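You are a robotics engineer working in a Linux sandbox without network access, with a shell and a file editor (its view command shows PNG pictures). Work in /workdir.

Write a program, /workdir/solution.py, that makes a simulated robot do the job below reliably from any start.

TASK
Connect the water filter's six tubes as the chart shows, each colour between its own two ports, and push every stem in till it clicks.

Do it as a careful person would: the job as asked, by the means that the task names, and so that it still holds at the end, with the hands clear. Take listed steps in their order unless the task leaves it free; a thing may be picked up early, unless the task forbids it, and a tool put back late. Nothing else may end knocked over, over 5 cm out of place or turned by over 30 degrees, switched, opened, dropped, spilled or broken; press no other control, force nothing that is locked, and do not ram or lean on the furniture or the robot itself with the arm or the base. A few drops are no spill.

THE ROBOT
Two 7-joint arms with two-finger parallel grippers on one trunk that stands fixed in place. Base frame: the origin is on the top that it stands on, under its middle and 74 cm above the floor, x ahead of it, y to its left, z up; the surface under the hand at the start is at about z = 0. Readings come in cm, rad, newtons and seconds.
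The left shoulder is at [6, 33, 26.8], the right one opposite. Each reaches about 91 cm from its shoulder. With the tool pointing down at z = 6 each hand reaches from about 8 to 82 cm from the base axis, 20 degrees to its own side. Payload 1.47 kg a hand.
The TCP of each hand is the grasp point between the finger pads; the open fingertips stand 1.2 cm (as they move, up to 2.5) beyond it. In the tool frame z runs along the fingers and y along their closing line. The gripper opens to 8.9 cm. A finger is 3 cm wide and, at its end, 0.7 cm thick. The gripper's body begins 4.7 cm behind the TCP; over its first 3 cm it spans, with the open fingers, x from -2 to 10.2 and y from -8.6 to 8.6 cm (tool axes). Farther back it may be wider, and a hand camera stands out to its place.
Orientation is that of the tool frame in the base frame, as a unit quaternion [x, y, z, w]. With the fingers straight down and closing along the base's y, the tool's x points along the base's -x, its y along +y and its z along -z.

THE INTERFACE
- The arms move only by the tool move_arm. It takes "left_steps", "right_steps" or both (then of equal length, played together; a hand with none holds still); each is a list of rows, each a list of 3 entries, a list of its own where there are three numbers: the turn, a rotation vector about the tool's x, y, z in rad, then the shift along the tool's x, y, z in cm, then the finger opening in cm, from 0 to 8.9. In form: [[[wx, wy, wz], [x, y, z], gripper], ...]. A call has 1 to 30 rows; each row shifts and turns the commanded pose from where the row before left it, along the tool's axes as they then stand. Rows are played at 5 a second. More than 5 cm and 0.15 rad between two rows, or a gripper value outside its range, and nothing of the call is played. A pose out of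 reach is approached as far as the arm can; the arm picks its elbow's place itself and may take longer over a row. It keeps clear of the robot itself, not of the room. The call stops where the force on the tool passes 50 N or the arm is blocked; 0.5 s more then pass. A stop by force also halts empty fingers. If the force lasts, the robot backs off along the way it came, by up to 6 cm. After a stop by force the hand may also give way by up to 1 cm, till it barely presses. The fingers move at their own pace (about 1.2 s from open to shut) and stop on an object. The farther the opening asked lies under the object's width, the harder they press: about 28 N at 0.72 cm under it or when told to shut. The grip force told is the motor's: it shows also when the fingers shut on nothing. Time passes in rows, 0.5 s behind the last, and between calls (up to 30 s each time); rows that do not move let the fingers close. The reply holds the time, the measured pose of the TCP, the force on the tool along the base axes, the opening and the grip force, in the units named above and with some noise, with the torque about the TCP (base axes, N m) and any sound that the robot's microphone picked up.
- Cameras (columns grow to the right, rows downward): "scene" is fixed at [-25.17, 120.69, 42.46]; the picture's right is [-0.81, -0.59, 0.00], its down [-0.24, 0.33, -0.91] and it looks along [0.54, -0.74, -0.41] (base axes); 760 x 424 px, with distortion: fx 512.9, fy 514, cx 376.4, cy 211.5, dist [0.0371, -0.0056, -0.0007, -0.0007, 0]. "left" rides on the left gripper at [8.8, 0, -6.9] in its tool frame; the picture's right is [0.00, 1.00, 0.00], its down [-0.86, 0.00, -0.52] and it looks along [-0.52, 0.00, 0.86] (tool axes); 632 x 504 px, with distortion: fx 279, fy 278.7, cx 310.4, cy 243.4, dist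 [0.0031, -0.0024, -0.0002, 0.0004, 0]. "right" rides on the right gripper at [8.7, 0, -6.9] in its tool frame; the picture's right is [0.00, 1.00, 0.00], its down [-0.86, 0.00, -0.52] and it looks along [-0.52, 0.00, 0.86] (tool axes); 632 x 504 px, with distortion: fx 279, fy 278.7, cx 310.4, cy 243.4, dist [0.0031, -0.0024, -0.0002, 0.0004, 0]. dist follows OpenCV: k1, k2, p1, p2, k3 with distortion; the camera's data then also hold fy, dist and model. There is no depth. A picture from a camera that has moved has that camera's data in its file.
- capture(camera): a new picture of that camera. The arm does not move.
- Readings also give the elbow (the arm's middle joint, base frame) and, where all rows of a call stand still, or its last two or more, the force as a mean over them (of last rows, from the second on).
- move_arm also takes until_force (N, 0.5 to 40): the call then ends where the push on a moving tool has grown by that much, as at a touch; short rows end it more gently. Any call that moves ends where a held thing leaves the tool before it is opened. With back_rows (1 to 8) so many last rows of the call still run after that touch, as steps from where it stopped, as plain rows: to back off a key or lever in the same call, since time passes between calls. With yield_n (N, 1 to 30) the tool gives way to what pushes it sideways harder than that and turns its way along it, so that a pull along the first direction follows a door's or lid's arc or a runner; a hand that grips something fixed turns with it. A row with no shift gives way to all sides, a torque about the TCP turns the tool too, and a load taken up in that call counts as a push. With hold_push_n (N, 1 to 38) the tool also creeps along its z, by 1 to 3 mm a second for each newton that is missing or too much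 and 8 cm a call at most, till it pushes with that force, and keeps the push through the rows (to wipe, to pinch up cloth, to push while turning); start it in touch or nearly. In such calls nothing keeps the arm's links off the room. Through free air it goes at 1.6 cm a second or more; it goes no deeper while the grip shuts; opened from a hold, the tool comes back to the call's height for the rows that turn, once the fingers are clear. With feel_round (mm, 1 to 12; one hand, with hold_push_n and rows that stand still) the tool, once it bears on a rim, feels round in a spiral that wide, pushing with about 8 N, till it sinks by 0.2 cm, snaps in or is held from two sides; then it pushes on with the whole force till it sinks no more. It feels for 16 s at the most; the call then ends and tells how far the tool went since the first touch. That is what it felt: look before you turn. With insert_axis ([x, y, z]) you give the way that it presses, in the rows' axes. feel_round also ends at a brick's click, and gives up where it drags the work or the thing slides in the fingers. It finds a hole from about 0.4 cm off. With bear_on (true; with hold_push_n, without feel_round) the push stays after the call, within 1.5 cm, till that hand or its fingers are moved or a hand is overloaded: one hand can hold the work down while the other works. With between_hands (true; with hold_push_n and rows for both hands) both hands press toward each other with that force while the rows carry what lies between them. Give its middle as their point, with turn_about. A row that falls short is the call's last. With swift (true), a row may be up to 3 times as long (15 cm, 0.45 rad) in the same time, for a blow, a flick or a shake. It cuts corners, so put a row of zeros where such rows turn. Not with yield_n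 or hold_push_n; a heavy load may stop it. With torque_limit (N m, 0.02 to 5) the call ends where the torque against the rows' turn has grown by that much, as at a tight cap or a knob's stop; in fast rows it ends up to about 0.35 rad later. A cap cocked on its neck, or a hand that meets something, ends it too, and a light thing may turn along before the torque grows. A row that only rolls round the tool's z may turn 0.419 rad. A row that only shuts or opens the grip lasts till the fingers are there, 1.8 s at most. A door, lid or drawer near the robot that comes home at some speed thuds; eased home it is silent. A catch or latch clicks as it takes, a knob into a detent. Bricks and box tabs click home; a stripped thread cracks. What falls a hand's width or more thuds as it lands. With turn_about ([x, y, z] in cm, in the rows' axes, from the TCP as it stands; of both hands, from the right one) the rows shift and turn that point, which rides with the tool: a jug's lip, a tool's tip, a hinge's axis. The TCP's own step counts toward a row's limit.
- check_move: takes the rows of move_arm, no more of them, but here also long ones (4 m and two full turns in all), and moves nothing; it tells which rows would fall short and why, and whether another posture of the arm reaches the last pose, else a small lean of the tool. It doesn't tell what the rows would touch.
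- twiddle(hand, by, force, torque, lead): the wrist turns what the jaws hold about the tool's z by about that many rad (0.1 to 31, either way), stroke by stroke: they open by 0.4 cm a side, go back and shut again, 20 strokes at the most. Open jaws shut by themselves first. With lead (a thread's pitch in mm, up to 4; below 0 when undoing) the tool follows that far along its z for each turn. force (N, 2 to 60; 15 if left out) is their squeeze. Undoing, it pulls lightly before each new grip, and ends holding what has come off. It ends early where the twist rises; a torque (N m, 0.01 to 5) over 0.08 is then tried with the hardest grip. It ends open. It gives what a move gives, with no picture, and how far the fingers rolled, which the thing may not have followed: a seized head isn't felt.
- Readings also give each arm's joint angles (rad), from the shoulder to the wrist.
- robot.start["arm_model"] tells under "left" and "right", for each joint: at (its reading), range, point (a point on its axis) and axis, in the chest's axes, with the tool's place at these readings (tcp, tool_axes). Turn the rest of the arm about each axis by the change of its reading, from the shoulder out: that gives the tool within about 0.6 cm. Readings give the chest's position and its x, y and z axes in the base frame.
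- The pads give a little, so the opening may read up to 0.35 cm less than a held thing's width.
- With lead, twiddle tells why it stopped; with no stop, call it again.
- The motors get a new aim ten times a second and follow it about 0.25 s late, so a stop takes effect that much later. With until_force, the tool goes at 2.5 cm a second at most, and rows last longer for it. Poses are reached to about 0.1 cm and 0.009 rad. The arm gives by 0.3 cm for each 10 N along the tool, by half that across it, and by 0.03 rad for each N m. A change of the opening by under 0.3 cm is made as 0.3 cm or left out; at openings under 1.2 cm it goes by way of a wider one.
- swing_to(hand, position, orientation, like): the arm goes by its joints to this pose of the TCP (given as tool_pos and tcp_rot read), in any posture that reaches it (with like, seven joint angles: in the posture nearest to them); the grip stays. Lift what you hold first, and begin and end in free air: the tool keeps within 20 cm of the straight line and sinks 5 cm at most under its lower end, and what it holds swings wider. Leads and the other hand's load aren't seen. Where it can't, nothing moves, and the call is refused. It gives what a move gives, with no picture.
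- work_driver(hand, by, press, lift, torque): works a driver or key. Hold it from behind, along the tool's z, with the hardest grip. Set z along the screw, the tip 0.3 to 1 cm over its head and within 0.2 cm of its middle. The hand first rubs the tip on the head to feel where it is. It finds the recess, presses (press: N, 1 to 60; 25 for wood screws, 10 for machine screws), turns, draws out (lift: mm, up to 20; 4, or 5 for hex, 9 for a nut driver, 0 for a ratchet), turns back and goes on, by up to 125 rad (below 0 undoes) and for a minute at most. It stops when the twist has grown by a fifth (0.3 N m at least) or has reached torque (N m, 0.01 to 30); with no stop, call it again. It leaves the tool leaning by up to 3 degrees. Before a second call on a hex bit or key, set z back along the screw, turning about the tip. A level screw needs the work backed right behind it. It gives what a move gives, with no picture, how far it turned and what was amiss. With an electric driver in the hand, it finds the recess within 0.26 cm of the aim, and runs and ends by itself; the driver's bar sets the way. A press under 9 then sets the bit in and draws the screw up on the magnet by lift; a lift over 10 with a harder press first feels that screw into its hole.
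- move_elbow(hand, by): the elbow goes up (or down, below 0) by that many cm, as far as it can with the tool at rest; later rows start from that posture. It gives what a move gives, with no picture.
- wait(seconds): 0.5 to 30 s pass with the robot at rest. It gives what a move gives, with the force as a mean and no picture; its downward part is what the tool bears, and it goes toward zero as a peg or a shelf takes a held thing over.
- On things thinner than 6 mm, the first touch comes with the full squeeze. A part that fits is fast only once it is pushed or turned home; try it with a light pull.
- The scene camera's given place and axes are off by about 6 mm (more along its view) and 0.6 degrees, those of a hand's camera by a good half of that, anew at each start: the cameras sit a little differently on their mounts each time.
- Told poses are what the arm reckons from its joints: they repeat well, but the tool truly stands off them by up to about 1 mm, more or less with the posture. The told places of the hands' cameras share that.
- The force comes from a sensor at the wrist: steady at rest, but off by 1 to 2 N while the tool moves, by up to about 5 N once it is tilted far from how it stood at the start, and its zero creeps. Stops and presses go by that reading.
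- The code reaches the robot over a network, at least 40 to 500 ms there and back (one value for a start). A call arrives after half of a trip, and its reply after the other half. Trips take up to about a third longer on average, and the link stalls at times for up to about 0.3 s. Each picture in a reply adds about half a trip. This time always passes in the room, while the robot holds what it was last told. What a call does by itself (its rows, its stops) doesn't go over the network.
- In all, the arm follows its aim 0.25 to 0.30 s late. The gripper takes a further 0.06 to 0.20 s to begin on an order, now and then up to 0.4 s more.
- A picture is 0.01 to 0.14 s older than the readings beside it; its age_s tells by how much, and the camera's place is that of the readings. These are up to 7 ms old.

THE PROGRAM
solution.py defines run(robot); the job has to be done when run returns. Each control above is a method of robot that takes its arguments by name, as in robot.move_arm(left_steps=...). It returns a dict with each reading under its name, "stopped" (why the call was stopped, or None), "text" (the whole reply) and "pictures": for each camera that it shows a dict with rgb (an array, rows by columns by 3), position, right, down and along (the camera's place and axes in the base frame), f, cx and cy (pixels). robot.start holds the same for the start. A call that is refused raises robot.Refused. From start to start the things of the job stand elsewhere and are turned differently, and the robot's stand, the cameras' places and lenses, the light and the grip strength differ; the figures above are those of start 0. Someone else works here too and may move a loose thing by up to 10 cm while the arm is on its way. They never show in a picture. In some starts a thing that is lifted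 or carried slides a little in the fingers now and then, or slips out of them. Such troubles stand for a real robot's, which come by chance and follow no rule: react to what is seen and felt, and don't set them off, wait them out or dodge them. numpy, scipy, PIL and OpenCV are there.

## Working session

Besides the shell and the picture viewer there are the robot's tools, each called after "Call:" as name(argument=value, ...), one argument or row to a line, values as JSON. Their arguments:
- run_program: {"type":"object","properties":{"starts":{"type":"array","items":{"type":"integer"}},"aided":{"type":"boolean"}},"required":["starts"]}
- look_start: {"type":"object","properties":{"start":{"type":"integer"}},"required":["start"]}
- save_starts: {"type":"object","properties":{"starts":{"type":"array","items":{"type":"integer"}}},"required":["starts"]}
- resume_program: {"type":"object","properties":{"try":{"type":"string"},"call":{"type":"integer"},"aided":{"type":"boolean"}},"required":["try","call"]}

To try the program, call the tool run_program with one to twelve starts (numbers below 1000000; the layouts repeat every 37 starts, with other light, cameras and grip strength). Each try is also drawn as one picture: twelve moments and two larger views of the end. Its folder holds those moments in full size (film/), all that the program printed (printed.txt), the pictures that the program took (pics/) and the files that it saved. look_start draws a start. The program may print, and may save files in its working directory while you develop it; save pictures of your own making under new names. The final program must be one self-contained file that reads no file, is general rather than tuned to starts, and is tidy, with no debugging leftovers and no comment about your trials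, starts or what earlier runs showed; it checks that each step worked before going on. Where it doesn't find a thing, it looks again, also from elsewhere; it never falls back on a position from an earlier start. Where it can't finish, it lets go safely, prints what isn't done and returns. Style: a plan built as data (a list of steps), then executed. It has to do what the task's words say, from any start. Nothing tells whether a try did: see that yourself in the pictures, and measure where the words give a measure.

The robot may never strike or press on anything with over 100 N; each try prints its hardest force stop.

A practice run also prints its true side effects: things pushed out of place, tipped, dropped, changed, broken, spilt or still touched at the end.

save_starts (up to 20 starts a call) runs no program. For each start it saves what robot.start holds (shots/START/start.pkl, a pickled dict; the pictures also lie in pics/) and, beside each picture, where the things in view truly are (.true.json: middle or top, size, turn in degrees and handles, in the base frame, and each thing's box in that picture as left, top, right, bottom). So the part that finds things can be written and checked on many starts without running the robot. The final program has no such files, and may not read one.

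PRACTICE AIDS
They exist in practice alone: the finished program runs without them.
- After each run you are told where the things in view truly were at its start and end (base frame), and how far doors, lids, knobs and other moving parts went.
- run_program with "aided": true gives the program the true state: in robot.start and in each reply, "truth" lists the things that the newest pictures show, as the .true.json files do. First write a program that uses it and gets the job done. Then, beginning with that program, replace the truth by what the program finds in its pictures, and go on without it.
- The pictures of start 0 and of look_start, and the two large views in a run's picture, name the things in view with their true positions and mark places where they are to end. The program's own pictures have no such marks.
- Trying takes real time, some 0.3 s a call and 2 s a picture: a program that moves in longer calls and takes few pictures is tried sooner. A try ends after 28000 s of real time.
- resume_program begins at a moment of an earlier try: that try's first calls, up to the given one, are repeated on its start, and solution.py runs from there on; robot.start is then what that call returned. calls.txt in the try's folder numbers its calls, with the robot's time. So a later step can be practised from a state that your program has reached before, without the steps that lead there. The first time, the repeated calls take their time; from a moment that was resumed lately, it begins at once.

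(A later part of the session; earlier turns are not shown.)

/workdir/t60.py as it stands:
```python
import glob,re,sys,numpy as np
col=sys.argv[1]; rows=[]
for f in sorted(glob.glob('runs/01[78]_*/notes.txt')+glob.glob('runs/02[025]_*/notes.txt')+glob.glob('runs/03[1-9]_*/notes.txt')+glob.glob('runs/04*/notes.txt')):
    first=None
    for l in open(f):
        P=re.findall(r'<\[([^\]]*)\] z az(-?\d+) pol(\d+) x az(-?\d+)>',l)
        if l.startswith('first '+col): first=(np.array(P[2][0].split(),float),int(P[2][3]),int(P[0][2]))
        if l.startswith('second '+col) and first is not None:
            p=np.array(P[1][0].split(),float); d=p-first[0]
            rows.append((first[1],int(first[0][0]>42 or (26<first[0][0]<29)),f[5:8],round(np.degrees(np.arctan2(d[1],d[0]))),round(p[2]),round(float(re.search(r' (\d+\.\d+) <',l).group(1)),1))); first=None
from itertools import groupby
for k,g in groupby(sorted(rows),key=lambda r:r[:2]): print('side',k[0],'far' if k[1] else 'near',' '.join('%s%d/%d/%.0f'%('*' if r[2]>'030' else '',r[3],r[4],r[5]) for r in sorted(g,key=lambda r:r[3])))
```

```bash
cd /workdir; sed -i "s/r\[2\]>'030'/r[2]>'032'/" t60.py; for c in black blue; do python3 t60.py $c | tr ' ' '\n' | grep '\*' | tr '\n' ' '; echo; done; grep -c CAUGHT runs/033_*/notes.txt | tr '\n' ' '; echo; grep -v -E "candidate|^    \[|more|twist|push" runs/033_start455/notes.txt | awk '/^== plug_in black membrane/{p=1} /^== plug_in black drain/{p=0} p' | cut -c1-175 | grep -v "probe" ; grep -B6 -A3 "caught" runs/033_start455/notes.txt | cut -c1-150; grep -B5 "TROUBLE" runs/033_start437/notes.txt | grep -v -E "twist|\[find" | cut -c1-200
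```

```text
*-97/6/1 *-92/7/1 *-91/1/6 *-90/7/1 *-87/7/1 *-84/7/1 *-82/7/1 *-87/7/1 
*-148/7/3 *-122/10/4 *-119/10/5 *-118/10/5 *-112/7/4 *-112/8/5 *-98/7/4 *-94/7/5 
runs/033_start437/notes.txt:0 runs/033_start448/notes.txt:0 runs/033_start455/notes.txt:1 runs/033_start456/notes.txt:0 runs/033_start468/notes.txt:0 runs/033_start473/notes.txt:0 runs/033_start478/notes.txt:0 runs/033_start479/notes.txt:0 
== plug_in black membrane waste drain at call 359 clock 694.90 real 1329.80
  loose black 0.59 <[17.02 76.42  0.9 ] z az-172 pol88 x az8> <[50.74 80.56  0.99] z az6 pol86 x az-84>
first black membrane waste 2.13 0.37 <[0.72 0.   4.72] z az0 pol34 x az0> <[17.02 76.42  0.9 ] z az-172 pol88 x az10> <[39.78 46.22  4.83] z az-180 pol180 x az75> [-0.76  0.86
  last look <[17.15 76.4   0.95] z az-172 pol87 x az9> 0.80 0.80 [0.68 0.74] moved [ 0.06 -0.04 -0.12]
  width 1.41 backed 0.00
  TRUE in hand tip [-0.3  -0.02  0.14] ang [-2.95  0.41] w 1.41
TROUBLE 378 the tube is not in the fingers as it should be
== plug_in black membrane waste drain at call 380 clock 735.30 real 1395.27
  loose black 0.59 <[50.49 80.52  0.95] z az9 pol86 x az-171> <[16.79 76.2   1.07] z az-172 pol87 x az98>
first black membrane waste 1.25 0.19 <[0.72 0.   4.72] z az0 pol34 x az0> <[16.79 76.2   1.07] z az-172 pol87 x az9> <[39.78 46.22  4.83] z az-180 pol180 x az75> [-0.75  0.86 
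  last look <[17.01 76.23  1.32] z az-172 pol85 x az8> 0.78 0.78 [0.66 0.66] moved [ 0.28 -0.01 -0.2 ]
  width 1.41 backed 0.00
  TRUE in hand tip [-0.57 -0.02  0.01] ang [-4.67 -0.09] w 1.41
  held -0.15   TRUE in hand tip [-0.51 -0.07  0.03] ang [-3.78 -0.05] w 1.41
TROUBLE 432 the bore was not found
lay 3.69 <[40.63 82.42  1.18] z az0 pol90 x az0> [-1.44  0.66  0.18  1.94  1.37  0.84 -2.45]
== plug_in black membrane waste drain at call 441 clock 881.20 real 1717.81
  loose black 0.65 <[40.5  81.89  1.2 ] z az-1 pol86 x az179> <[ 6.61 82.46  1.24] z az180 pol83 x az90>
first black membrane waste 1.83 0.80 <[0.72 0.   4.72] z az0 pol34 x az0> <[ 6.61 82.46  1.24] z az180 pol83 x az0> <[39.78 46.22  4.83] z az-180 pol180 x az105> [-0.95  0.83 
  last look <[ 6.9  82.43  1.32] z az-180 pol82 x az0> 0.80 0.80 [0.61 0.55] moved [ 0.12 -0.02 -0.27]
  width 1.37 backed 0.00
  TRUE in hand tip [-0.7  -0.02  0.15] ang [-6.91  0.06] w 1.37
  held -0.05   TRUE in hand tip [-0.59 -0.06  0.12] ang [-6.75 -1.84] w 1.37
TROUBLE 489 the bore was not found
lay 4.11 <[17.74 15.95  1.18] z az180 pol90 x az0> [ 2.37 -0.96 -1.99  2.37 -0.36  1.32 -2.25]
== plug_in black membrane waste drain at call 498 clock 1020.10 real 2021.59
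  loose black 0.66 <[51.59 16.84  0.88] z az1 pol88 x az-179> <[17.72 15.88  1.09] z az-179 pol86 x az91>
first black membrane waste 0.89 4.27 <[0.72 0.   4.72] z az0 pol34 x az0> <[17.72 15.88  1.09] z az-179 pol86 x az2> <[39.78 46.22  4.83] z az-180 pol180 x az75> [ 2.42 -0.96 
  last look <[17.76 15.81  1.1 ] z az-179 pol85 x az1> 0.80 0.81 [0.69 0.68] moved [ 0.01 -0.07 -0.03]
  width 1.41 backed 0.00
  TRUE in hand tip [-0.47 -0.01  0.04] ang [-4.41 -0.29] w 1.41
  held -0.05   TRUE in hand tip [-0.22  0.04  0.11] ang [-0.98 -0.05] w 1.41
HEARD 546 snap
  more 1.76 [ 0.36 -1.61 22.73]
  more 1.76 [-1.07 -3.02 27.09]
  CAUGHT [2.8 0.8 0.7] stopped in row 3 (left hand): the force on the tool changed by as much as was asked; the commanded pose now lies on the row's l
    [insert 1633-1683]
== inspect 1 at call 850 clock 1682.70 real 3265.61
    [inspect 1683-1686]
TROUBLE 852 something is caught between the fingers
== inspect 1 at call 853 clock 1689.20 real 3275.30
    [inspect 1689-1704]
== inspect -1 at call 863 clock 1703.60 real 3298.38
second white faucet 2.04 <[2.4  0.   4.14] z az0 pol45 x az0> <[36.19 17.07 22.92] z az-101 pol84 x az-5> <[27.11 27.39  4.67] z az35 pol180 x az-90> [ 0.25  0.23 -0.4   2.01  0.68  1.92 -1.76] [ 1.11
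  across <[36.23 17.14 22.98] z az-101 pol73 x az5> 0.69 drift 0.01 0.09
    [look_across 360-371]
  last look <[36.24 17.08 22.85] z az-100 pol76 x az2> 0.56 0.57 [0.74 0.58 0.47] moved [-0.08 -0.14 -0.01]
    [take 371-379]
TROUBLE 219 there is no room for the fingers
--
second black drain 5.54 <[0.72 0.   4.72] z az0 pol34 x az0> <[39.41 27.58  0.54] z az-89 pol142 x az-53> <[37.11 27.36  4.67] z az77 pol180 x az-75> [ 0.13  0.13 -0.08  2.44  0.19  0.87 -1.23] [ 0.26
  across <[38.66 27.77 -0.56] z az-104 pol141 x az-55> 0.08 drift 0.20 0.94
    [look_across 745-752]
TROUBLE 440 the plug is not where it was
```

```bash
cd /workdir; ls; wc -l src/*.py; cat final.py mk.sh
```

```text
an.py
bycall.py
calls.py
dev
ds.py
ed.py
endcheck.py
final.py
final_v1.py
hang.pkl
lib.py
mk.sh
mkstate.py
mock.py
montage.py
pics
runs
sh.py
sheetof.py
shots
show.py
solution.py
src
src_old1
src_old2
src_old3
src_old4
src_old5
start0
t1.py
t10.py
t11.py
t12.py
t12b.py
t13.py
t14.py
t15.py
t16.py
t17.py
t18.py
t19.py
t2.py
t20.py
t21.py
t22.py
t23.py
t24.py
t25.py
t26.py
t27.py
t28.py
t29.py
t3.py
t30.py
t31.py
t32.py
t33.py
t34.py
t35.py
t35b.py
t36.py
t37.py
t38.py
t39.py
t39b.py
t39c.py
t4.py
t40.py
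t41.py
t42.py
t43.py
t44.py
t45.py
t46.py
t47.py
t48.py
t49.py
t5.py
t50.py
t51.py
t52.py
t53.py
t54.py
t55.py
t56.py
t57.py
t58.py
t59.py
t6.py
t60.py
t61.py
t62.py
t63.py
t7.py
t8.py
t9.py
tr.py
v
vis.py
  133 src/a_head.py
   96 src/b_kin.py
  115 src/c_view.py
  118 src/d_board.py
  222 src/e_tubes.py
  204 src/h_room.py
  102 src/i_arm.py
  325 src/j_grasp.py
  123 src/k_push.py
  441 src/m_job.py
   25 src/z_run.py
 1904 total
import glob, re, ast, builtins
text = '\n\n\n'.join(open(f).read().strip('\n') for f in sorted(glob.glob('/workdir/src/[a-z]_*.py'))) + '\n'
text = re.sub(r'^ *note\(.*\n', '', text, flags=re.M)
text = re.sub(r'\n{4,}', '\n\n\n', text)
open('/workdir/solution.py', 'w').write(text)
tree = ast.parse(text)
names = [n.id for n in ast.walk(tree) if isinstance(n, ast.Name) and isinstance(n.ctx, ast.Load)] + [n.attr for n in ast.walk(tree) if isinstance(n, ast.Attribute)]
strings = [n.value for n in ast.walk(tree) if isinstance(n, ast.Constant) and isinstance(n.value, str)]
for n in ast.walk(tree):
    if isinstance(n, (ast.FunctionDef, ast.ClassDef)) and n.name not in names + strings + ['run', '__init__']: print('unused def', n.name)
    if isinstance(n, ast.FunctionDef):
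        loads = {m.id for m in ast.walk(n) if isinstance(m, ast.Name) and isinstance(m.ctx, ast.Load)}
        stores = {m.id for m in ast.walk(n) if isinstance(m, ast.Name) and isinstance(m.ctx, ast.Store)} | {a.arg for a in n.args.args}
        if stores - loads - {'_', 'self'}: print('unused in', n.name, stores - loads - {'_', 'self'})
top = {m.id for n in tree.body if isinstance(n, ast.Assign) for m in ast.walk(n) if isinstance(m, ast.Name) and isinstance(m.ctx, ast.Store)}
print('unused top', top - set(names))
defined = {n.name for n in ast.walk(tree) if isinstance(n, (ast.FunctionDef, ast.ClassDef))} | {m.id for m in ast.walk(tree) if isinstance(m, ast.Name) and isinstance(m.ctx, ast.Store)} | {a.arg for a in ast.walk(tree) if isinstance(a, ast.arg)} | {(a.asname or a.name) for a in ast.walk(tree) if isinstance(a, ast.alias)} | {h.name for h in ast.walk(tree) if isinstance(h, ast.ExceptHandler)}
print('undefined', {n.id for n in ast.walk(tree) if isinstance(n, ast.Name)} - defined - set(dir(builtins)))
print('lines', text.count('\n'), 'long', [(i + 1, len(l)) for i, l in enumerate(text.split('\n')) if len(l) > 125])
#!/bin/bash
cd /workdir; cat src/[a-y]_*.py dev/aid.py "$@" > solution.py; python3 -c "import ast;ast.parse(open('/workdir/solution.py').read())"
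```

```bash
cd /workdir; cat src/h_room.py
```

```text
# ---------------------------------------------------------------- what stands in the arm's way

# Boxes in the board's frame to keep out of: the parts and the chart of the work place next to this one.
WALL = 36
NEXT_BENCH = [((-13.5, -110, 0), (0, -45.8, 4.8)), ((-6, -110, 0), (12, -46.1, 9)), ((15, -110, 0), (45, -50.5, 29))]


def to_cylinder(radial, axial):
    return np.hypot(np.maximum(radial, 0), np.maximum(axial, 0)) + np.minimum(np.maximum(radial, axial), 0)


def arch(outlet, ends, ways, length, shares):
    """Points of tubes of this length that leave the outlet upward and come to these ends along these directions."""
    t, ends, ways = shares[:, None], ends[..., None, :], ways[..., None, :]
    pull = 0.686 * (length - 0.6 * norm(ends - outlet))[..., None]
    return ((1 - t) ** 3 * outlet + 3 * (1 - t) ** 2 * t * (outlet + pull * UP)
            + 3 * (1 - t) * t ** 2 * (ends - pull * ways) + t ** 3 * ends)


def reach_of(outlet, length, bend):
    """Points all over the room in which a tube may be that leaves the outlet upward and bends by up to this angle."""
    bends = np.linspace(0.05, bend, 7)[:, None, None, None]
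    along = np.linspace(0.1, 1, 10)[:, None, None] * bends
    ways = heading(np.radians(np.arange(0, 360, 20)))
    return outlet + (length + PLUG) / bends * (np.sin(along) * UP + (1 - np.cos(along)) * ways)


class Room:
    """The firm things round the board, and the tubes, which give way."""

    def __init__(self, board, chart):
        self.board, self.chart = board, chart
        self.ports = dict(zip(PORTS, port_points(board)))
        self.filled = set()
        self.tubes = {}

    def outlet(self, port):
        """Where the tube leaves a plug that sits in this port."""
        return self.ports[port] + UP * (PLUG - STEM)

    def distance(self, points):
        """How far the points are from anything firm."""
        local = place(np.linalg.inv(self.board), points)
        x, y, z = np.moveaxis(local, -1, 0)
        found = [z, WALL - x, to_box(local, (-BOARD_HALF[0], -BOARD_HALF[1], -1), (*BOARD_HALF, BOARD_TOP))]
        for middle, radius in CARTRIDGES:
            from_axis = np.hypot(y - middle, z - BOARD_TOP - 0.1 - radius)
            found.append(to_cylinder(from_axis - radius, np.abs(x) - CARTRIDGE_HALF))
        for name, (px, py) in PORTS.items():
            top = PORT_TOP + (PLUG - STEM) * (name in self.filled)
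            found.append(to_cylinder(np.hypot(x - px, y - py) - POST_RADIUS, z - top))
        half, on_chart = CHART_WIDTH / 2 + 0.5, place(np.linalg.inv(self.chart), points)
        found.append(to_box(on_chart, (-20, -half, -25), (CHART_HEIGHT + 0.5, half, 0.5)))
        found += [to_box(local, low, high) for low, high in NEXT_BENCH]
        trunk = [to_segment(points, 0 * UP, 70 * UP) - 3, to_box(points, (-12, -5, 0), (6, 5, 14))]
        return np.min(found + trunk, 0)

    def settled(self, plug):
        """The plug's frame, level and lying on the table or the board where it is seen to be nearly so."""
        middle, way = plug[:3, 3] - 3 * plug[:3, 2], plug[:3, 2]
        for floor in (0, BOARD_TOP):
            lying = middle * [1, 1, 0] + UP * (floor + SLEEVE_RADIUS)
            if abs(way[2]) < 0.12 and middle[2] < lying[2] + 0.3 and 0.6 < self.distance(lying[None])[0] < 0.75:
                way = unit(way * [1, 1, 0])
                return frame(lying + 3 * way, way, plug[:3, 0])
        return shifted(plug, UP * max(0, SLEEVE_RADIUS + 1.3 * abs(way[2]) - middle[2]))

    def brushing(self, middles, radii, tubes):
        """How deep balls reach into the given tubes, summed over the tubes."""
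        total = np.zeros(middles.shape[:-2])
        for line in tubes:
            gap = cKDTree(line).query(middles, distance_upper_bound=10)[0] - radii - TUBE_RADIUS
            total += np.clip(0.8 - gap.min(-1), 0, None)
        return total

    def others(self, colour):
        return [line for name, line in self.tubes.items() if name != colour]

    def arches(self):
        """The tubes that are plugged in at both ends."""
        return [self.tubes[colour] for colour, *ports in CHART if self.filled.issuperset(ports)]


class Planner:
    """Judges poses and paths of the hand, and finds postures for them."""

    def __init__(self, kinematics, room):
        self.kinematics, self.room = kinematics, room

    def hand_room(self, poses, width, margin=0.5):
        """What the hand has to spare at each pose; its body keeps a margin that the fingers need not."""
        balls = hand_balls(width)
        gaps = self.room.distance(place(poses, balls[:, :3])) - balls[:, 3]
        return np.minimum(gaps[..., :FINGER_BALLS].min(-1), gaps[..., FINGER_BALLS:].min(-1) - margin)

    def hand_brushing(self, poses, width, tubes):
        balls = hand_balls(width)
        return self.room.brushing(place(poses, balls[:, :3]), balls[:, 3], tubes)

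    def arm_room(self, q):
        """What the arm has to spare in each posture, from the room and from itself."""
        T, points, axes = self.kinematics.forward(q)
        middles, radii = arm_balls(points, axes)
        spare = (self.room.distance(middles) - radii).min(-1)
        hand = hand_balls(3.0)[FINGER_BALLS - 2:]
        middles = np.concatenate([place(T, hand[:, :3]), middles[:, :2]], 1)
        radii = np.r_[hand[:, 3], radii[:2]]
        shoulder, pivot, elbow = points[:, None, 0], axes[:, None, 1], points[:, None, 2]
        for a, b, radius in ((shoulder * [1, 1, 0], shoulder, 7.5), (shoulder - 7 * pivot, shoulder + 7 * pivot, 7),
                             (shoulder, elbow, 7)):
            spare = np.minimum(spare, (to_segment(middles, a, b) - radius - radii).min(-1))
        return spare

    def arm_hides(self, q, sights):
        """The share of the lines of sight, each given as points along it, that pass through the arm."""
        shoulder, _, elbow, _, wrist = self.kinematics.forward(q[None])[1][0, :5]
        links = ((shoulder * [1, 1, 0], shoulder), (shoulder, elbow), (elbow, wrist))
        return np.mean(np.min([to_segment(sights, a, b).min(-1) for a, b in links], 0) < 7)

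    def strain(self, q):
        """A price for postures near the joints' stops or near things, and for those that are hard to steer to:
        with a straight wrist or elbow, or with the wrist over the shoulder."""
        slack, spare, points = self.kinematics.slack(q), self.arm_room(q), self.kinematics.forward(q)[1]
        price = (6 * np.maximum(0.6 - slack, 0) ** 2 + 0.05 * np.maximum(4 - spare, 0) ** 2
                 + 6 * np.maximum(0.4 - np.abs(q[:, 5]), 0) + 3 * np.maximum(0.8 - q[:, 3], 0) + (q[:, 5] < 0)
                 + 0.8 * np.maximum(16 - norm(points[:, 5, :2] - points[:, 0, :2]), 0))
        return np.where((slack < 0.2) | (spare < 0.5), np.inf, price)

    def postures(self, paths, near, lead=0):
        """For each path of poses: the best postures along it and their price.

        They are sought at the pose numbered lead, and followed from there to both ends.
        """
        seeds = self.kinematics.seeds(paths[:, lead])
        seeds = np.concatenate([seeds, np.tile(near, (len(paths), 1, 1))], 1)
        owner = np.repeat(np.arange(len(paths)), seeds.shape[1])
        q, reached = self.kinematics.solve(paths[owner, lead], seeds.reshape(-1, 7))
        price = np.where(reached, self.strain(q), np.inf)
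        track = np.repeat(q[:, None], paths.shape[1], 1)
        steps = [(k, k - 1) for k in range(lead + 1, paths.shape[1])] + [(k, k + 1) for k in range(lead - 1, -1, -1)]
        for k, before in steps:
            live = np.flatnonzero(np.isfinite(price))
            if len(live) == 0:
                break
            q, reached = self.kinematics.solve(paths[owner[live], k], track[live, before], rounds=8, ease=0.15)
            smooth = np.abs(q - track[live, before]).max(1) < 0.9
            price[live] = np.where(reached & smooth, np.maximum(price[live], self.strain(q)), np.inf)
            track[live, k] = q
        price = (price + 0.06 * np.abs(track[:, 0] - near).sum(1)).reshape(len(paths), -1)
        best = price.argmin(1) + np.arange(len(paths)) * seeds.shape[1]
        return track[best], price.min(1)

    def ranked(self, paths, prices, near, lead=0, batch=40):
        """Yields (price, number, postures) of the paths that the arm can follow, roughly cheapest first."""
        order = [k for k in np.argsort(prices) if np.isfinite(prices[k])]
        found = []
        while order or found:
            if order and (not found or prices[order[0]] < found[0][0] - 0.5):
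                some, order = order[:batch], order[batch:]
                tracks, strains = self.postures(paths[some], near, lead)
                found += [(prices[k] + s, k, t) for k, s, t in zip(some, strains, tracks) if np.isfinite(s)]
                found.sort(key=lambda entry: entry[:2])
            else:
                yield found.pop(0)

    def swing_price(self, a, b, width, tubes, lowest):
        """A price for going straight from posture a to b by the joints."""
        q = np.linspace(a, b, int(np.abs(b - a).max() / 0.07) + 2)
        poses = self.kinematics.forward(q)[0]
        for spare, wanted in ((self.hand_room(poses, width), 3), (self.arm_room(q), 2), (poses[:, 2, 3] - lowest, 0)):
            if spare.min() < min(wanted, *(end - 0.2 * abs(end) - 0.1 for end in spare[[0, -1]])):
                return np.inf
        brushing = self.hand_brushing(poses, width + 2, tubes)
        return np.abs(b - a).max() + 10 * max(0, brushing.max() - max(brushing[0], brushing[-1]))

    def route(self, a, b, width, tubes, lowest=0.0):
        """Postures to pass through from a to b, b last, or None."""
        direct = self.swing_price(a, b, width, tubes, lowest)
        if direct < np.abs(b - a).max() + 0.5:
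            return [b]
        ends = []
        for q in (a, b):
            here = self.kinematics.forward(q[None])[0][0]
            moves = [UP * 8, UP * 16, UP * 26, UP * 8 - 8 * here[:3, 2], UP * 20 - 5 * here[:3, 2],
                     UP * 15 + [8, 8, 0]]
            lifted, reached = self.kinematics.solve(shifted(here, np.array(moves)), np.tile(q, (len(moves), 1)), 20)
            ends.append([q] + list(lifted[reached]))
        away = [self.swing_price(a, q, width, tubes, lowest) for q in ends[0]]
        back = [self.swing_price(q, b, width, tubes, lowest) for q in ends[1]]
        best = (direct, [b])
        for p, first in zip(ends[0], away):
            for q, last in zip(ends[1], back):
                high = (p + q) / 2
                high[1:4] = -0.5, 0, 1.6
                for middle in ([], [high]):
                    stops = [p, *middle, q]
                    if first + last + np.abs(np.diff(stops, axis=0)).max(1).sum() < best[0]:
                        price = first + last + sum(self.swing_price(u, v, width, tubes, lowest)
                                                   for u, v in zip(stops, stops[1:]))
                        if price < best[0]:
                            best = (price, [s for s in stops if s is not a and s is not b] + [b])
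        return best[1] if np.isfinite(best[0]) else None
```

```bash
cd /workdir; cat src/m_job.py src/z_run.py
```

```text
# ---------------------------------------------------------------- the job's steps

# Places from which to look down for the board.
OVERVIEWS = [(25, 48, 45), (28, 42, 50), (22, 54, 50), (32, 48, 44)]
# Eye, target and the heading of the picture's foot, in the board's frame, for the views of its ports.
PORT_VIEWS = [((-6, 9, 31), (-2, 7, 6), 0), ((1, 2, 31), (0, 7, 6), 70), ((1, 14, 31), (0, 7, 6), -70),
              ((7, 0, 33), (0, 2, 6), -150), ((1, -3, 31), (0, -8, 6), -80), ((-5, -9, 31), (-1, -7, 6), 0)]
# Corners of the parts of the table on which to look for tubes, in the board's frame.
AREAS = [((-26, 24), (24, 44)), ((-26, -44), (24, -24)), ((-16, -26), (14, 4)), ((-16, -4), (14, 26)),
         ((-34, -14), (-12, 28))]
NEAR = 27  # from how far a free plug is seen well


def slanting(slant):
    """Directions all round that lean this far from straight up."""
    return np.cos(slant) * UP + np.sin(slant) * heading(np.radians(np.arange(0, 360, 30)))


class Job:
    """The steps of the plan, and what is known of the work so far."""

    def __init__(self, robot):
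        self.arm = Arm(robot)
        self.room = self.planner = self.chooser = None
        self.surveyed = False
        self.overviews, self.areas = list(OVERVIEWS), list(AREAS)
        self.held = self.hold = None          # the colour of the tube in the fingers, and its plug's pose in them
        self.thickness = SHUT                 # how far apart the fingers are on what they hold
        self.trail = []                       # the postures and poses by which the held plug has been bent over
        self.offsets = [np.zeros(3)]          # how far from where the ports should be the stems have gone in
        self.moved, self.bent = set(), set()  # tubes that have been laid elsewhere, and that have been bent over
        self.tries = Counter()                # how often a way to take each tube's free plug has been sought

    # ---- steps

    def make_room(self):
        """Lifts the left hand and its elbow, and takes the right arm out of the way."""
        arm = self.arm
        arm.opening = 0.0
        arm.nudge(UP * max(0, 38 - arm.aim[2, 3]))
        with suppress(arm.robot.Refused):
            arm.call("move_elbow", hand="left", by=20)
        if not arm.park_other_hand():
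            raise Trouble("the right hand is still in the way")

    def survey(self):
        """Finds the board, its ports and the chart's stand, and where the camera truly sits."""
        arm = self.arm
        eye = self.overviews.pop(0)
        self.overviews.append(eye)
        arm.glide([arm.viewpoint(eye, (eye[0] + 1, eye[1], 6), heading(0.0))], 4.5, 0.14)
        rough = find_board(arm.look())
        arm.white = arm.white * white_of(arm.view, board_pose(*rough))
        views = [arm.look()]
        self.furnish(board_pose(*rough), views[0])
        for eye, target, foot in PORT_VIEWS:
            eye, target = place(self.room.board, np.array([eye, target]))
            tool = arm.viewpoint(eye, target, heading(rough[3] + np.radians(foot)))
            postures, price = self.planner.postures(tool[None, None], arm.joints)
            if np.isfinite(price[0]) and self.travel(postures[0, 0], tool):
                views.append(arm.look())
        board, arm.correction = calibrate(views, rough)
        self.furnish(board, views[0])
        self.surveyed = True

    def plug_in(self, colour, port, other_port):
        """Puts one end of a tube into this port, unless it is there already."""
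        if port in self.room.filled:
            return
        if other_port in self.room.filled:
            self.bend_in(colour, port, other_port)
        else:
            self.fetch(colour, port, other_port)

    def inspect(self, side):
        """Looks whether the plugs on one half of the board are still home, and notes those that are not."""
        room, views = self.room, []
        ports = [(colour, port) for colour, *pair in CHART for port in pair if side * PORTS[port][1] > 0]
        points = np.array([room.ports[port] + UP * height for _, port in ports for height in (0, PLUG)])
        for _ in range(3):
            views.append(self.view_of(points, 33, slanting(0.7), [view.eye for view in views]))
        for colour, port in ports:
            if port in room.filled and not sits_home(views, colour, room.ports[port]):
                note("  NOT HOME", colour, port)
                room.filled.remove(port)
                self.bent.add(colour)

    def withdraw(self):
        """Takes the hand up and away from the tubes."""
        self.view_of(port_points(self.room.board), 44, UP[None])

    def undone(self):
        """The plugs that are not home, by their tubes' colours and their ports."""
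        filled = self.room.filled if self.surveyed else ()
        return [(colour, port) for colour, *pair in CHART for port in pair if port not in filled]

    # ---- getting about

    def furnish(self, board, overview):
        self.room = Room(board, find_chart(overview, board))
        self.planner = Planner(self.arm.kinematics, self.room)
        self.chooser = Chooser(self.planner)

    def travel(self, q, goal, lowest=0.0):
        """Swings the arm to a posture by a free way. Tells whether it got there."""
        stops = self.planner.route(self.arm.joints, q, self.arm.opening, self.room.others(self.held), lowest)
        return stops is not None and all(self.arm.swing(stop, goal if stop is q else None) for stop in stops)

    def carry(self, way, first, last):
        """Takes the held plug through these poses of a way."""
        arm, unloaded = self.arm, self.arm.force
        for q, plug in zip(way.postures[first:last], way.plugs[first:last]):
            self.trail.append((arm.joints, arm.aim))
            if not arm.swing(q, plug @ np.linalg.inv(way.hold)) or norm(arm.force - unloaded) > 8:
                self.chooser.failed.append(way.plugs[-1] @ np.linalg.inv(way.hold))
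                raise Trouble("something holds the plug back")
            self.check_grip()

    def lift_to(self, way):
        """Lifts the held tube clear of everything and takes it to the start of a way."""
        arm, start, tool = self.arm, self.arm.aim, way.plugs[0] @ np.linalg.inv(way.hold)
        arm.nudge(UP, 1.0)
        self.check_grip()
        arm.nudge(UP * max(0, 31 - (arm.aim @ way.hold)[2, 3]), 1.2, until_force=9)
        self.check_grip()
        if arm.reply["stopped"]:
            self.chooser.failed.append(start)
            arm.glide([shifted(start, 0.5 * UP)], 1.2)
            self.let_go()
            raise Trouble("something holds the tube down")
        if not self.travel(way.postures[0], tool, lowest=28):
            raise Trouble("the arm did not get through with the plug")

    # ---- looking

    def view_of(self, points, distance, wanted, earlier=()):
        """A picture of the points from about this far, from about one of the wanted directions."""
        self.arm.grip(0)
        if self.arm.width > 0.3:
            self.arm.grip(WIDE)
            raise Trouble("something is caught between the fingers")
        for tool, q in self.chooser.viewpoints(self.arm, points, distance, wanted, earlier)[:5]:
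            if self.travel(q, tool):
                return self.arm.look()
        raise Trouble("there is no place to look from")

    def find_loose(self, colour):
        """A sighting of a loose tube; other loose tubes that are seen on the way are noted."""
        room, sightings = self.room, []

        def grid(area):
            return place(room.board, level_grid(*area, 10, 1).reshape(-1, 3))

        if colour in room.tubes:
            middle = room.tubes[colour].mean(0)
            self.areas.sort(key=lambda area: norm(grid(area).mean(0) - middle))
        for area in list(self.areas):
            self.areas.append(self.areas.pop(self.areas.index(area)))
            views = [self.view_of(grid(area), 35, slanting(0.3))]
            for _ in range(2):
                views = views + [self.view_of(grid(area), 35, slanting(0.3), [view.eye for view in views])]
                sightings.append(find_tube(views, colour, room))
                if sightings[-1].merit > LIKELY:
                    break
            self.note_others(colour, views)
            if sightings[-1].merit > LIKELY:
                break
        best = max(sightings, key=lambda sighting: sighting.merit)
        if not best.plugs:
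            raise Trouble("the tube is not seen")
        room.tubes[colour] = best.line
        note("  loose", colour, best.merit, *best.plugs)
        return best

    def note_others(self, colour, views):
        """Notes where the other loose tubes lie, as far as these pictures tell."""
        room = self.room
        for other in sorted(self.loose() - {colour}):
            if other not in room.tubes or views[0].shows(views[0].project(room.tubes[other])[0]).mean() > 0.5:
                sighting = find_tube(views, other, room)
                if sighting.merit > LIKELY:
                    room.tubes[other] = sighting.line

    def loose(self):
        return {colour for colour, *ports in CHART if not self.room.filled.intersection(ports)}

    def stands_up(self, colour):
        return LENGTHS[colour] < STANDS_UP and colour not in self.bent

    def lose_sight(self, colour, port):
        """Notes that a tube that sits in this port may be anywhere in its reach, and gives that reach."""
        reach = reach_of(self.room.outlet(port), LENGTHS[colour], 0.5 if self.stands_up(colour) else 2.3)
        self.room.tubes[colour] = reach.reshape(-1, 3)
        return reach

    def find_free(self, colour, port):
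        """The free plug of a tube that sits in this port, and two pictures that show it, one from near."""
        room = self.room
        reach = np.r_[self.lose_sight(colour, port)[::3, 4::5, ::3].reshape(-1, 3), [room.outlet(port)]]
        points, distance, slant = (reach, NEAR, 1.0) if self.stands_up(colour) else (reach, 40, 0.4)
        views = [self.view_of(points, distance, slanting(slant))]
        for needed in np.linspace(CLEAR, SEEN, 6):
            views = views[-2:] + [self.view_of(points, distance, slanting(slant), [view.eye for view in views[-2:]])]
            courses = trace(views, colour, room, room.outlet(port), UP, LENGTHS[colour] + 1.6)
            plug, _, line, seen = plug_at_end(views, colour, *courses)
            others = [view for view in views[:-1] if shown_by(view, colour, plug) > SEEN
                      and angle_between(view.eye - plug[:3, 3], views[-1].eye - plug[:3, 3]) > 0.5]
            note("  free", colour, plug, seen, np.array([shown_by(view, colour, plug) for view in views]), len(others), norm(views[-1].eye - plug[:3, 3]))
            if seen > 0.25 and distance == NEAR and others and shown_by(views[-1], colour, plug) > needed:
                room.tubes[colour] = resampled(line, 0.5)
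                return plug, [others[-1], views[-1]]
            points, distance, slant = (line[len(line) // 2::2], NEAR, 0.8) if seen > 0.25 else (reach, 40, 0.4)
        raise Trouble("the free plug is not seen")

    def look_across(self, colour, way, views):
        """The frame of a hanging plug once it is at rest, from a close look across the hand's way to it."""
        plug = first = way.plugs[1]
        wanted = about_axis(plug, np.radians([-90, -75, -60, 60, 75, 90]))[:, :3, 0]
        last_eye = (way.plugs[0] @ np.linalg.inv(way.hold) @ self.arm.mount)[:3, 3]
        view = self.view_of(np.linspace(plug[:3, 3], rear(plug), 3), 19, wanted, [last_eye])
        for _ in range(12):
            plug, _ = fit_plug([view], colour, plug, (0.6, 0.6, 0.6, 0.12, 0.12), rounds=16)
            view = self.arm.look(1.0)
            later, score = fit_plug([view], colour, plug, (0.2, 0.2, 0.2, 0.03, 0.03))
            note("  across", later, score, "drift", apart(view, plug, later), apart(view, first, later))
            if score < SEEN or apart(view, first, later) > 0.8:
                raise Trouble("the plug is not where it was")
            if apart(view, plug, later) < 0.08:
                return fit_plug([view] + views, colour, later, ROUGH)[0], [view] + views
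        raise Trouble("the plug does not come to rest")

    # ---- handling plugs

    def fetch(self, colour, port, other_port):
        """Picks a loose tube up and plugs it in; one that lies badly is first laid somewhere better."""
        toward = self.room.ports[other_port] - self.room.ports[port]
        for _ in range(2):
            tube = self.find_loose(colour)
            ways = self.chooser.first_end(colour, tube.plugs, port, toward, self.arm.joints)
            price = ways[0].price if ways else np.inf
            if (ways and (price < 10 or colour in self.moved)) or not self.lay_elsewhere(colour, tube, price - 4):
                break
        else:
            raise Trouble("the tube still lies badly")
        if not ways:
            raise Trouble("there is no way to take the tube")
        taking, bringing = ways
        note("first", colour, port, taking.price, bringing.price, taking.hold, taking.plugs[1], bringing.plugs[-1], taking.postures[1], bringing.postures[-1])
        self.take(colour, taking, tube.views)
        self.lift_to(bringing)
        self.carry(bringing, 1, -1)
        self.insert(port)
        self.lose_sight(colour, port)

    def lay_elsewhere(self, colour, tube, limit):
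        """Lays a loose tube on a free part of the table, if it can be taken for this price. Tells whether it did."""
        by_plug = self.chooser.any_grasp(colour, tube.plugs, self.arm.joints)
        by_tube = self.chooser.tube_grasp(colour, self.arm.joints)
        way = cheapest([(by_plug, 0), (by_tube, 0)])
        if way is None or way.price > limit:
            return False
        note("move", colour, way.price, way.hold, way.plugs[1], way.postures[1])
        if by_plug and way.hold is by_plug.hold:
            self.take(colour, way, tube.views)
        else:
            self.approach(way)
            self.close_on(colour, way.plugs[1], way.hold, SHUT_ON_TUBE, beyond=0.6)
        self.moved.add(colour)
        self.lay_down()
        return True

    def bend_in(self, colour, port, first_port):
        """Takes the free plug of a tube, bends the tube over and plugs it in."""
        room, arm = self.room, self.arm
        plug, views = self.find_free(colour, first_port)
        way = self.chooser.second_end(colour, plug, port, first_port, arm.joints)
        self.tries[colour] += 1
        if self.hangs_badly(colour, way):
            to_end, to_port = room.board[:3, 1] * PORTS[first_port][1], room.ports[port] - room.ports[first_port]
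            if self.swing_round(colour, first_port, to_end if self.tries[colour] % 3 else to_port) or way is None:
                raise Trouble("the free plug could not be taken where it hung")
        note("second", colour, port, way.price, way.hold, way.plugs[1], way.plugs[-1], way.postures[1], way.postures[-1])
        plug, views = self.look_across(colour, way, views)
        self.take(colour, way._replace(plugs=np.r_[[backed_off(plug, STAND_OFF), plug], way.plugs[2:]]), views)
        self.bent.add(colour)
        self.carry(way, 2, -1)
        self.insert(port)
        outlets = room.outlet(first_port), room.outlet(port)
        room.tubes[colour] = arch(*outlets, -UP, LENGTHS[colour], np.linspace(0, 1, 50))

    def hangs_badly(self, colour, way):
        """Whether to move a hanging tube rather than take its plug this way; now and then a poor way is tried."""
        if way is None or (way.price > 9 and self.tries[colour] % 2 == 0):
            return True
        return self.chooser.snared(way.plugs[1] @ np.linalg.inv(way.hold)) > 6 and self.tries[colour] % 3 > 0

    def swing_round(self, colour, port, toward):
        """Lifts a tube that hangs from a port round toward a direction, if it can. Tells whether it did."""
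        way = self.chooser.swing_round(colour, port, toward, self.arm.joints)
        if way is not None:
            note("swing", way.price, way.hold, way.plugs[1], way.plugs[-1], way.postures[1], way.postures[-1])
            self.approach(way)
            self.close_on(colour, way.plugs[1], way.hold, SHUT_ON_TUBE)
            self.arm.glide(way.plugs[2:] @ np.linalg.inv(way.hold), 0.5, 0.06, until_force=5)
            note("swung", self.arm.reply["stopped"], self.arm.pose @ way.hold, self.arm.width)
            self.let_go()
            self.lose_sight(colour, port)
        return way is not None

    def approach(self, way):
        """Goes to the start of a way and opens the fingers. The grasp counts as failed till it has worked."""
        tools = way.plugs[:2] @ np.linalg.inv(way.hold)
        self.chooser.failed.append(tools[1])
        if not self.travel(way.postures[0], tools[0]):
            raise Trouble("there is no free way to the plug")
        self.arm.grip(WIDE)

    def take(self, colour, way, views):
        """Goes near a plug, looks at it once more and grips it."""
        self.approach(way)
        view = self.arm.look()
        plug, _ = fit_plug([view] + views, colour, way.plugs[1], ROUGH, rounds=18)
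        _, best = fit_plug([view], colour, plug, ROUGH)
        note("  last look", plug, shown_by(view, colour, plug), best, np.array([shown_by(v, colour, plug) for v in views]), "moved", (plug[:3, 3] - way.plugs[1][:3, 3]) @ plug[:3, :3])
        if shown_by(view, colour, plug) < max(SEEN, 0.75 * best):
            raise Trouble("the plug is not where it was")
        self.close_on(colour, self.room.settled(plug), way.hold, SHUT)
        note(self.watch())

    def close_on(self, colour, plug, hold, thickness, beyond=0.0):
        """Brings the fingers into this hold on a plug, or up to so far beyond till they touch, and shuts them."""
        arm, from_plug, side = self.arm, np.linalg.inv(hold), plug[:3, 0]
        tools = backed_off(plug, np.linspace(0, 0.4, 9)[:, None]) @ from_plug
        clear = self.planner.hand_room(tools, AJAR, margin=0.1) > 0.03
        if not clear.any():
            raise Trouble("there is no room for the fingers")
        tool = tools[clear.argmax()]
        arm.opening = AJAR
        arm.glide([backed_off(plug, 1.8) @ from_plug], 1.2, rest=1)
        miss = (arm.aim - arm.pose)[:3, 3]
        if not arm.glide([shifted(tool, 0.6 * miss - beyond * side)], 0.4, until_force=8):
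            note("  met", (arm.pose - tool)[:3, 3], arm.force)
            if norm((arm.pose - tool)[:3, 3]) > 0.3 + beyond:
                raise Trouble("the fingers met something")
            arm.nudge(0.08 * side)
        arm.grip(0)
        self.held, self.hold, self.thickness, self.trail = colour, np.linalg.inv(tool) @ plug, thickness, []
        note("  width", arm.width, "backed", 0.05 * clear.argmax())
        self.check_grip()
        self.chooser.failed.pop()

    def holding(self):
        return self.held is not None and abs(self.arm.width - self.thickness) < 0.22

    def check_grip(self):
        if not self.holding():
            raise Trouble("the tube is not in the fingers as it should be")

    def insert(self, name):
        """Seats the held plug in the port under it, and lets go."""
        arm, port = self.arm, self.room.ports[name]
        self.chooser.failed.append(shifted(arm.aim, -UP * (HOVER + STEM)))
        if self.hold[0, 2] > 0:
            slid = slide_in_fingers(arm.look(), self.hold)
            note("  held", slid, self.watch(False))
            self.hold = shifted(self.hold, self.hold[:3, 2] * slid * (abs(slid) > 0.15))
        arm.rest()
        self.offsets.append(Seating(arm, port, self.hold).seat(np.mean(self.offsets, 0)))
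        self.room.filled.add(name)
        self.chooser.failed.pop()
        self.let_go()

    def let_go(self):
        """Opens the fingers a little and draws them off the plug, feeling for a way out if they are caught."""
        arm, side = self.arm, (self.arm.aim @ self.hold)[:3, 0]
        arm.grip(LOOSE)
        self.held = self.hold = None
        way_out = [shifted(arm.aim, 2.5 * side + 3 * UP), shifted(arm.aim, 6 * side + 6 * UP)]
        if not arm.glide(way_out, 0.5, until_force=8):
            note("  CAUGHT", arm.force, arm.reply["stopped"])
            for way in (-arm.aim[:3, 2], side, UP):
                arm.nudge(4 * way, 0.5, until_force=6)

    def lay_down(self):
        """Lays the held tube on a free part of the table."""
        colour = self.held
        way = self.chooser.lay_down(colour, self.hold, self.arm.aim @ self.hold, self.arm.joints)
        if way is None:
            raise Trouble("there is no place to lay the tube down")
        note("lay", way.price, way.plugs[-1], way.postures[-1])
        self.lift_to(way)
        self.carry(way, 1, None)
        self.let_go()
        tip, along = way.plugs[-1][:3, 3], way.plugs[-1][:3, 2]
        self.room.tubes[colour] = np.linspace(tip, tip - along * (LENGTHS[colour] + 2 * PLUG), 60)

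    def put_back(self):
        """Takes the held plug back the way it came, but not so far that its tube is drawn straight."""
        arm = self.arm
        for q, tool in reversed(self.trail):
            if (tool @ self.hold)[2, 2] > 0.85 or not self.holding() or not arm.swing(q, tool):
                break

    def back_out(self):
        """Draws the open fingers back; where they are caught, they open wider and try again."""
        arm = self.arm
        for opening in (LOOSE, WIDE, 6.6, 8.9):
            arm.grip(max(arm.opening, opening))
            way = unit(UP - arm.aim[:3, 2])
            if arm.nudge(5 * way, 1.0, until_force=8):
                return
            arm.nudge(-way, 0.5, until_force=8)

    def recover(self):
        """After a step has failed: gets clear of things and lets go of what the fingers hold."""
        arm = self.arm
        if self.holding():
            if (arm.aim @ self.hold)[2, 2] < -0.97:
                arm.nudge(UP * 2.5, 0.5, until_force=25)
            if self.held not in self.loose():
                self.put_back()
            else:
                with suppress(Trouble):
                    return self.lay_down()
        if self.held in self.loose() and arm.width > 0.25:
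            arm.nudge(UP * min(0, 10 - arm.aim[2, 3]), 1.0, until_force=6)
        if self.holding():
            self.let_go()
        self.held = self.hold = None
        self.back_out()


# ---------------------------------------------------------------- the plan

TRIES, ROUNDS = 4, 3

PREPARATION = [("make_room",), ("survey",)]
WORK = [("plug_in", colour, *ports) for colour, a, b in CHART for ports in ((a, b), (b, a))]
WORK += [("inspect", 1), ("inspect", -1), ("withdraw",)]


def carry_out(job, step, *arguments):
    """Does a step of the plan, in a few tries at most. Tells whether it worked."""
    setbacks = Trouble, job.arm.robot.Refused, ValueError, LookupError
    for _ in range(TRIES):
        try:
            getattr(job, step)(*arguments)
            return True
        except setbacks as trouble:
            print(step, *arguments, "-", trouble)
            with suppress(*setbacks):
                job.recover()
    return False


def run(robot):
    job = Job(robot)
    if all(carry_out(job, *step) for step in PREPARATION):
        for _ in range(ROUNDS):
            if job.undone():
                for step in WORK:
                    carry_out(job, *step)
    for colour, port in job.undone():
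        print(f"Not done: the {colour} tube is not plugged into {port}.")
    if not job.undone():
        print("All twelve stems have clicked home.")
```

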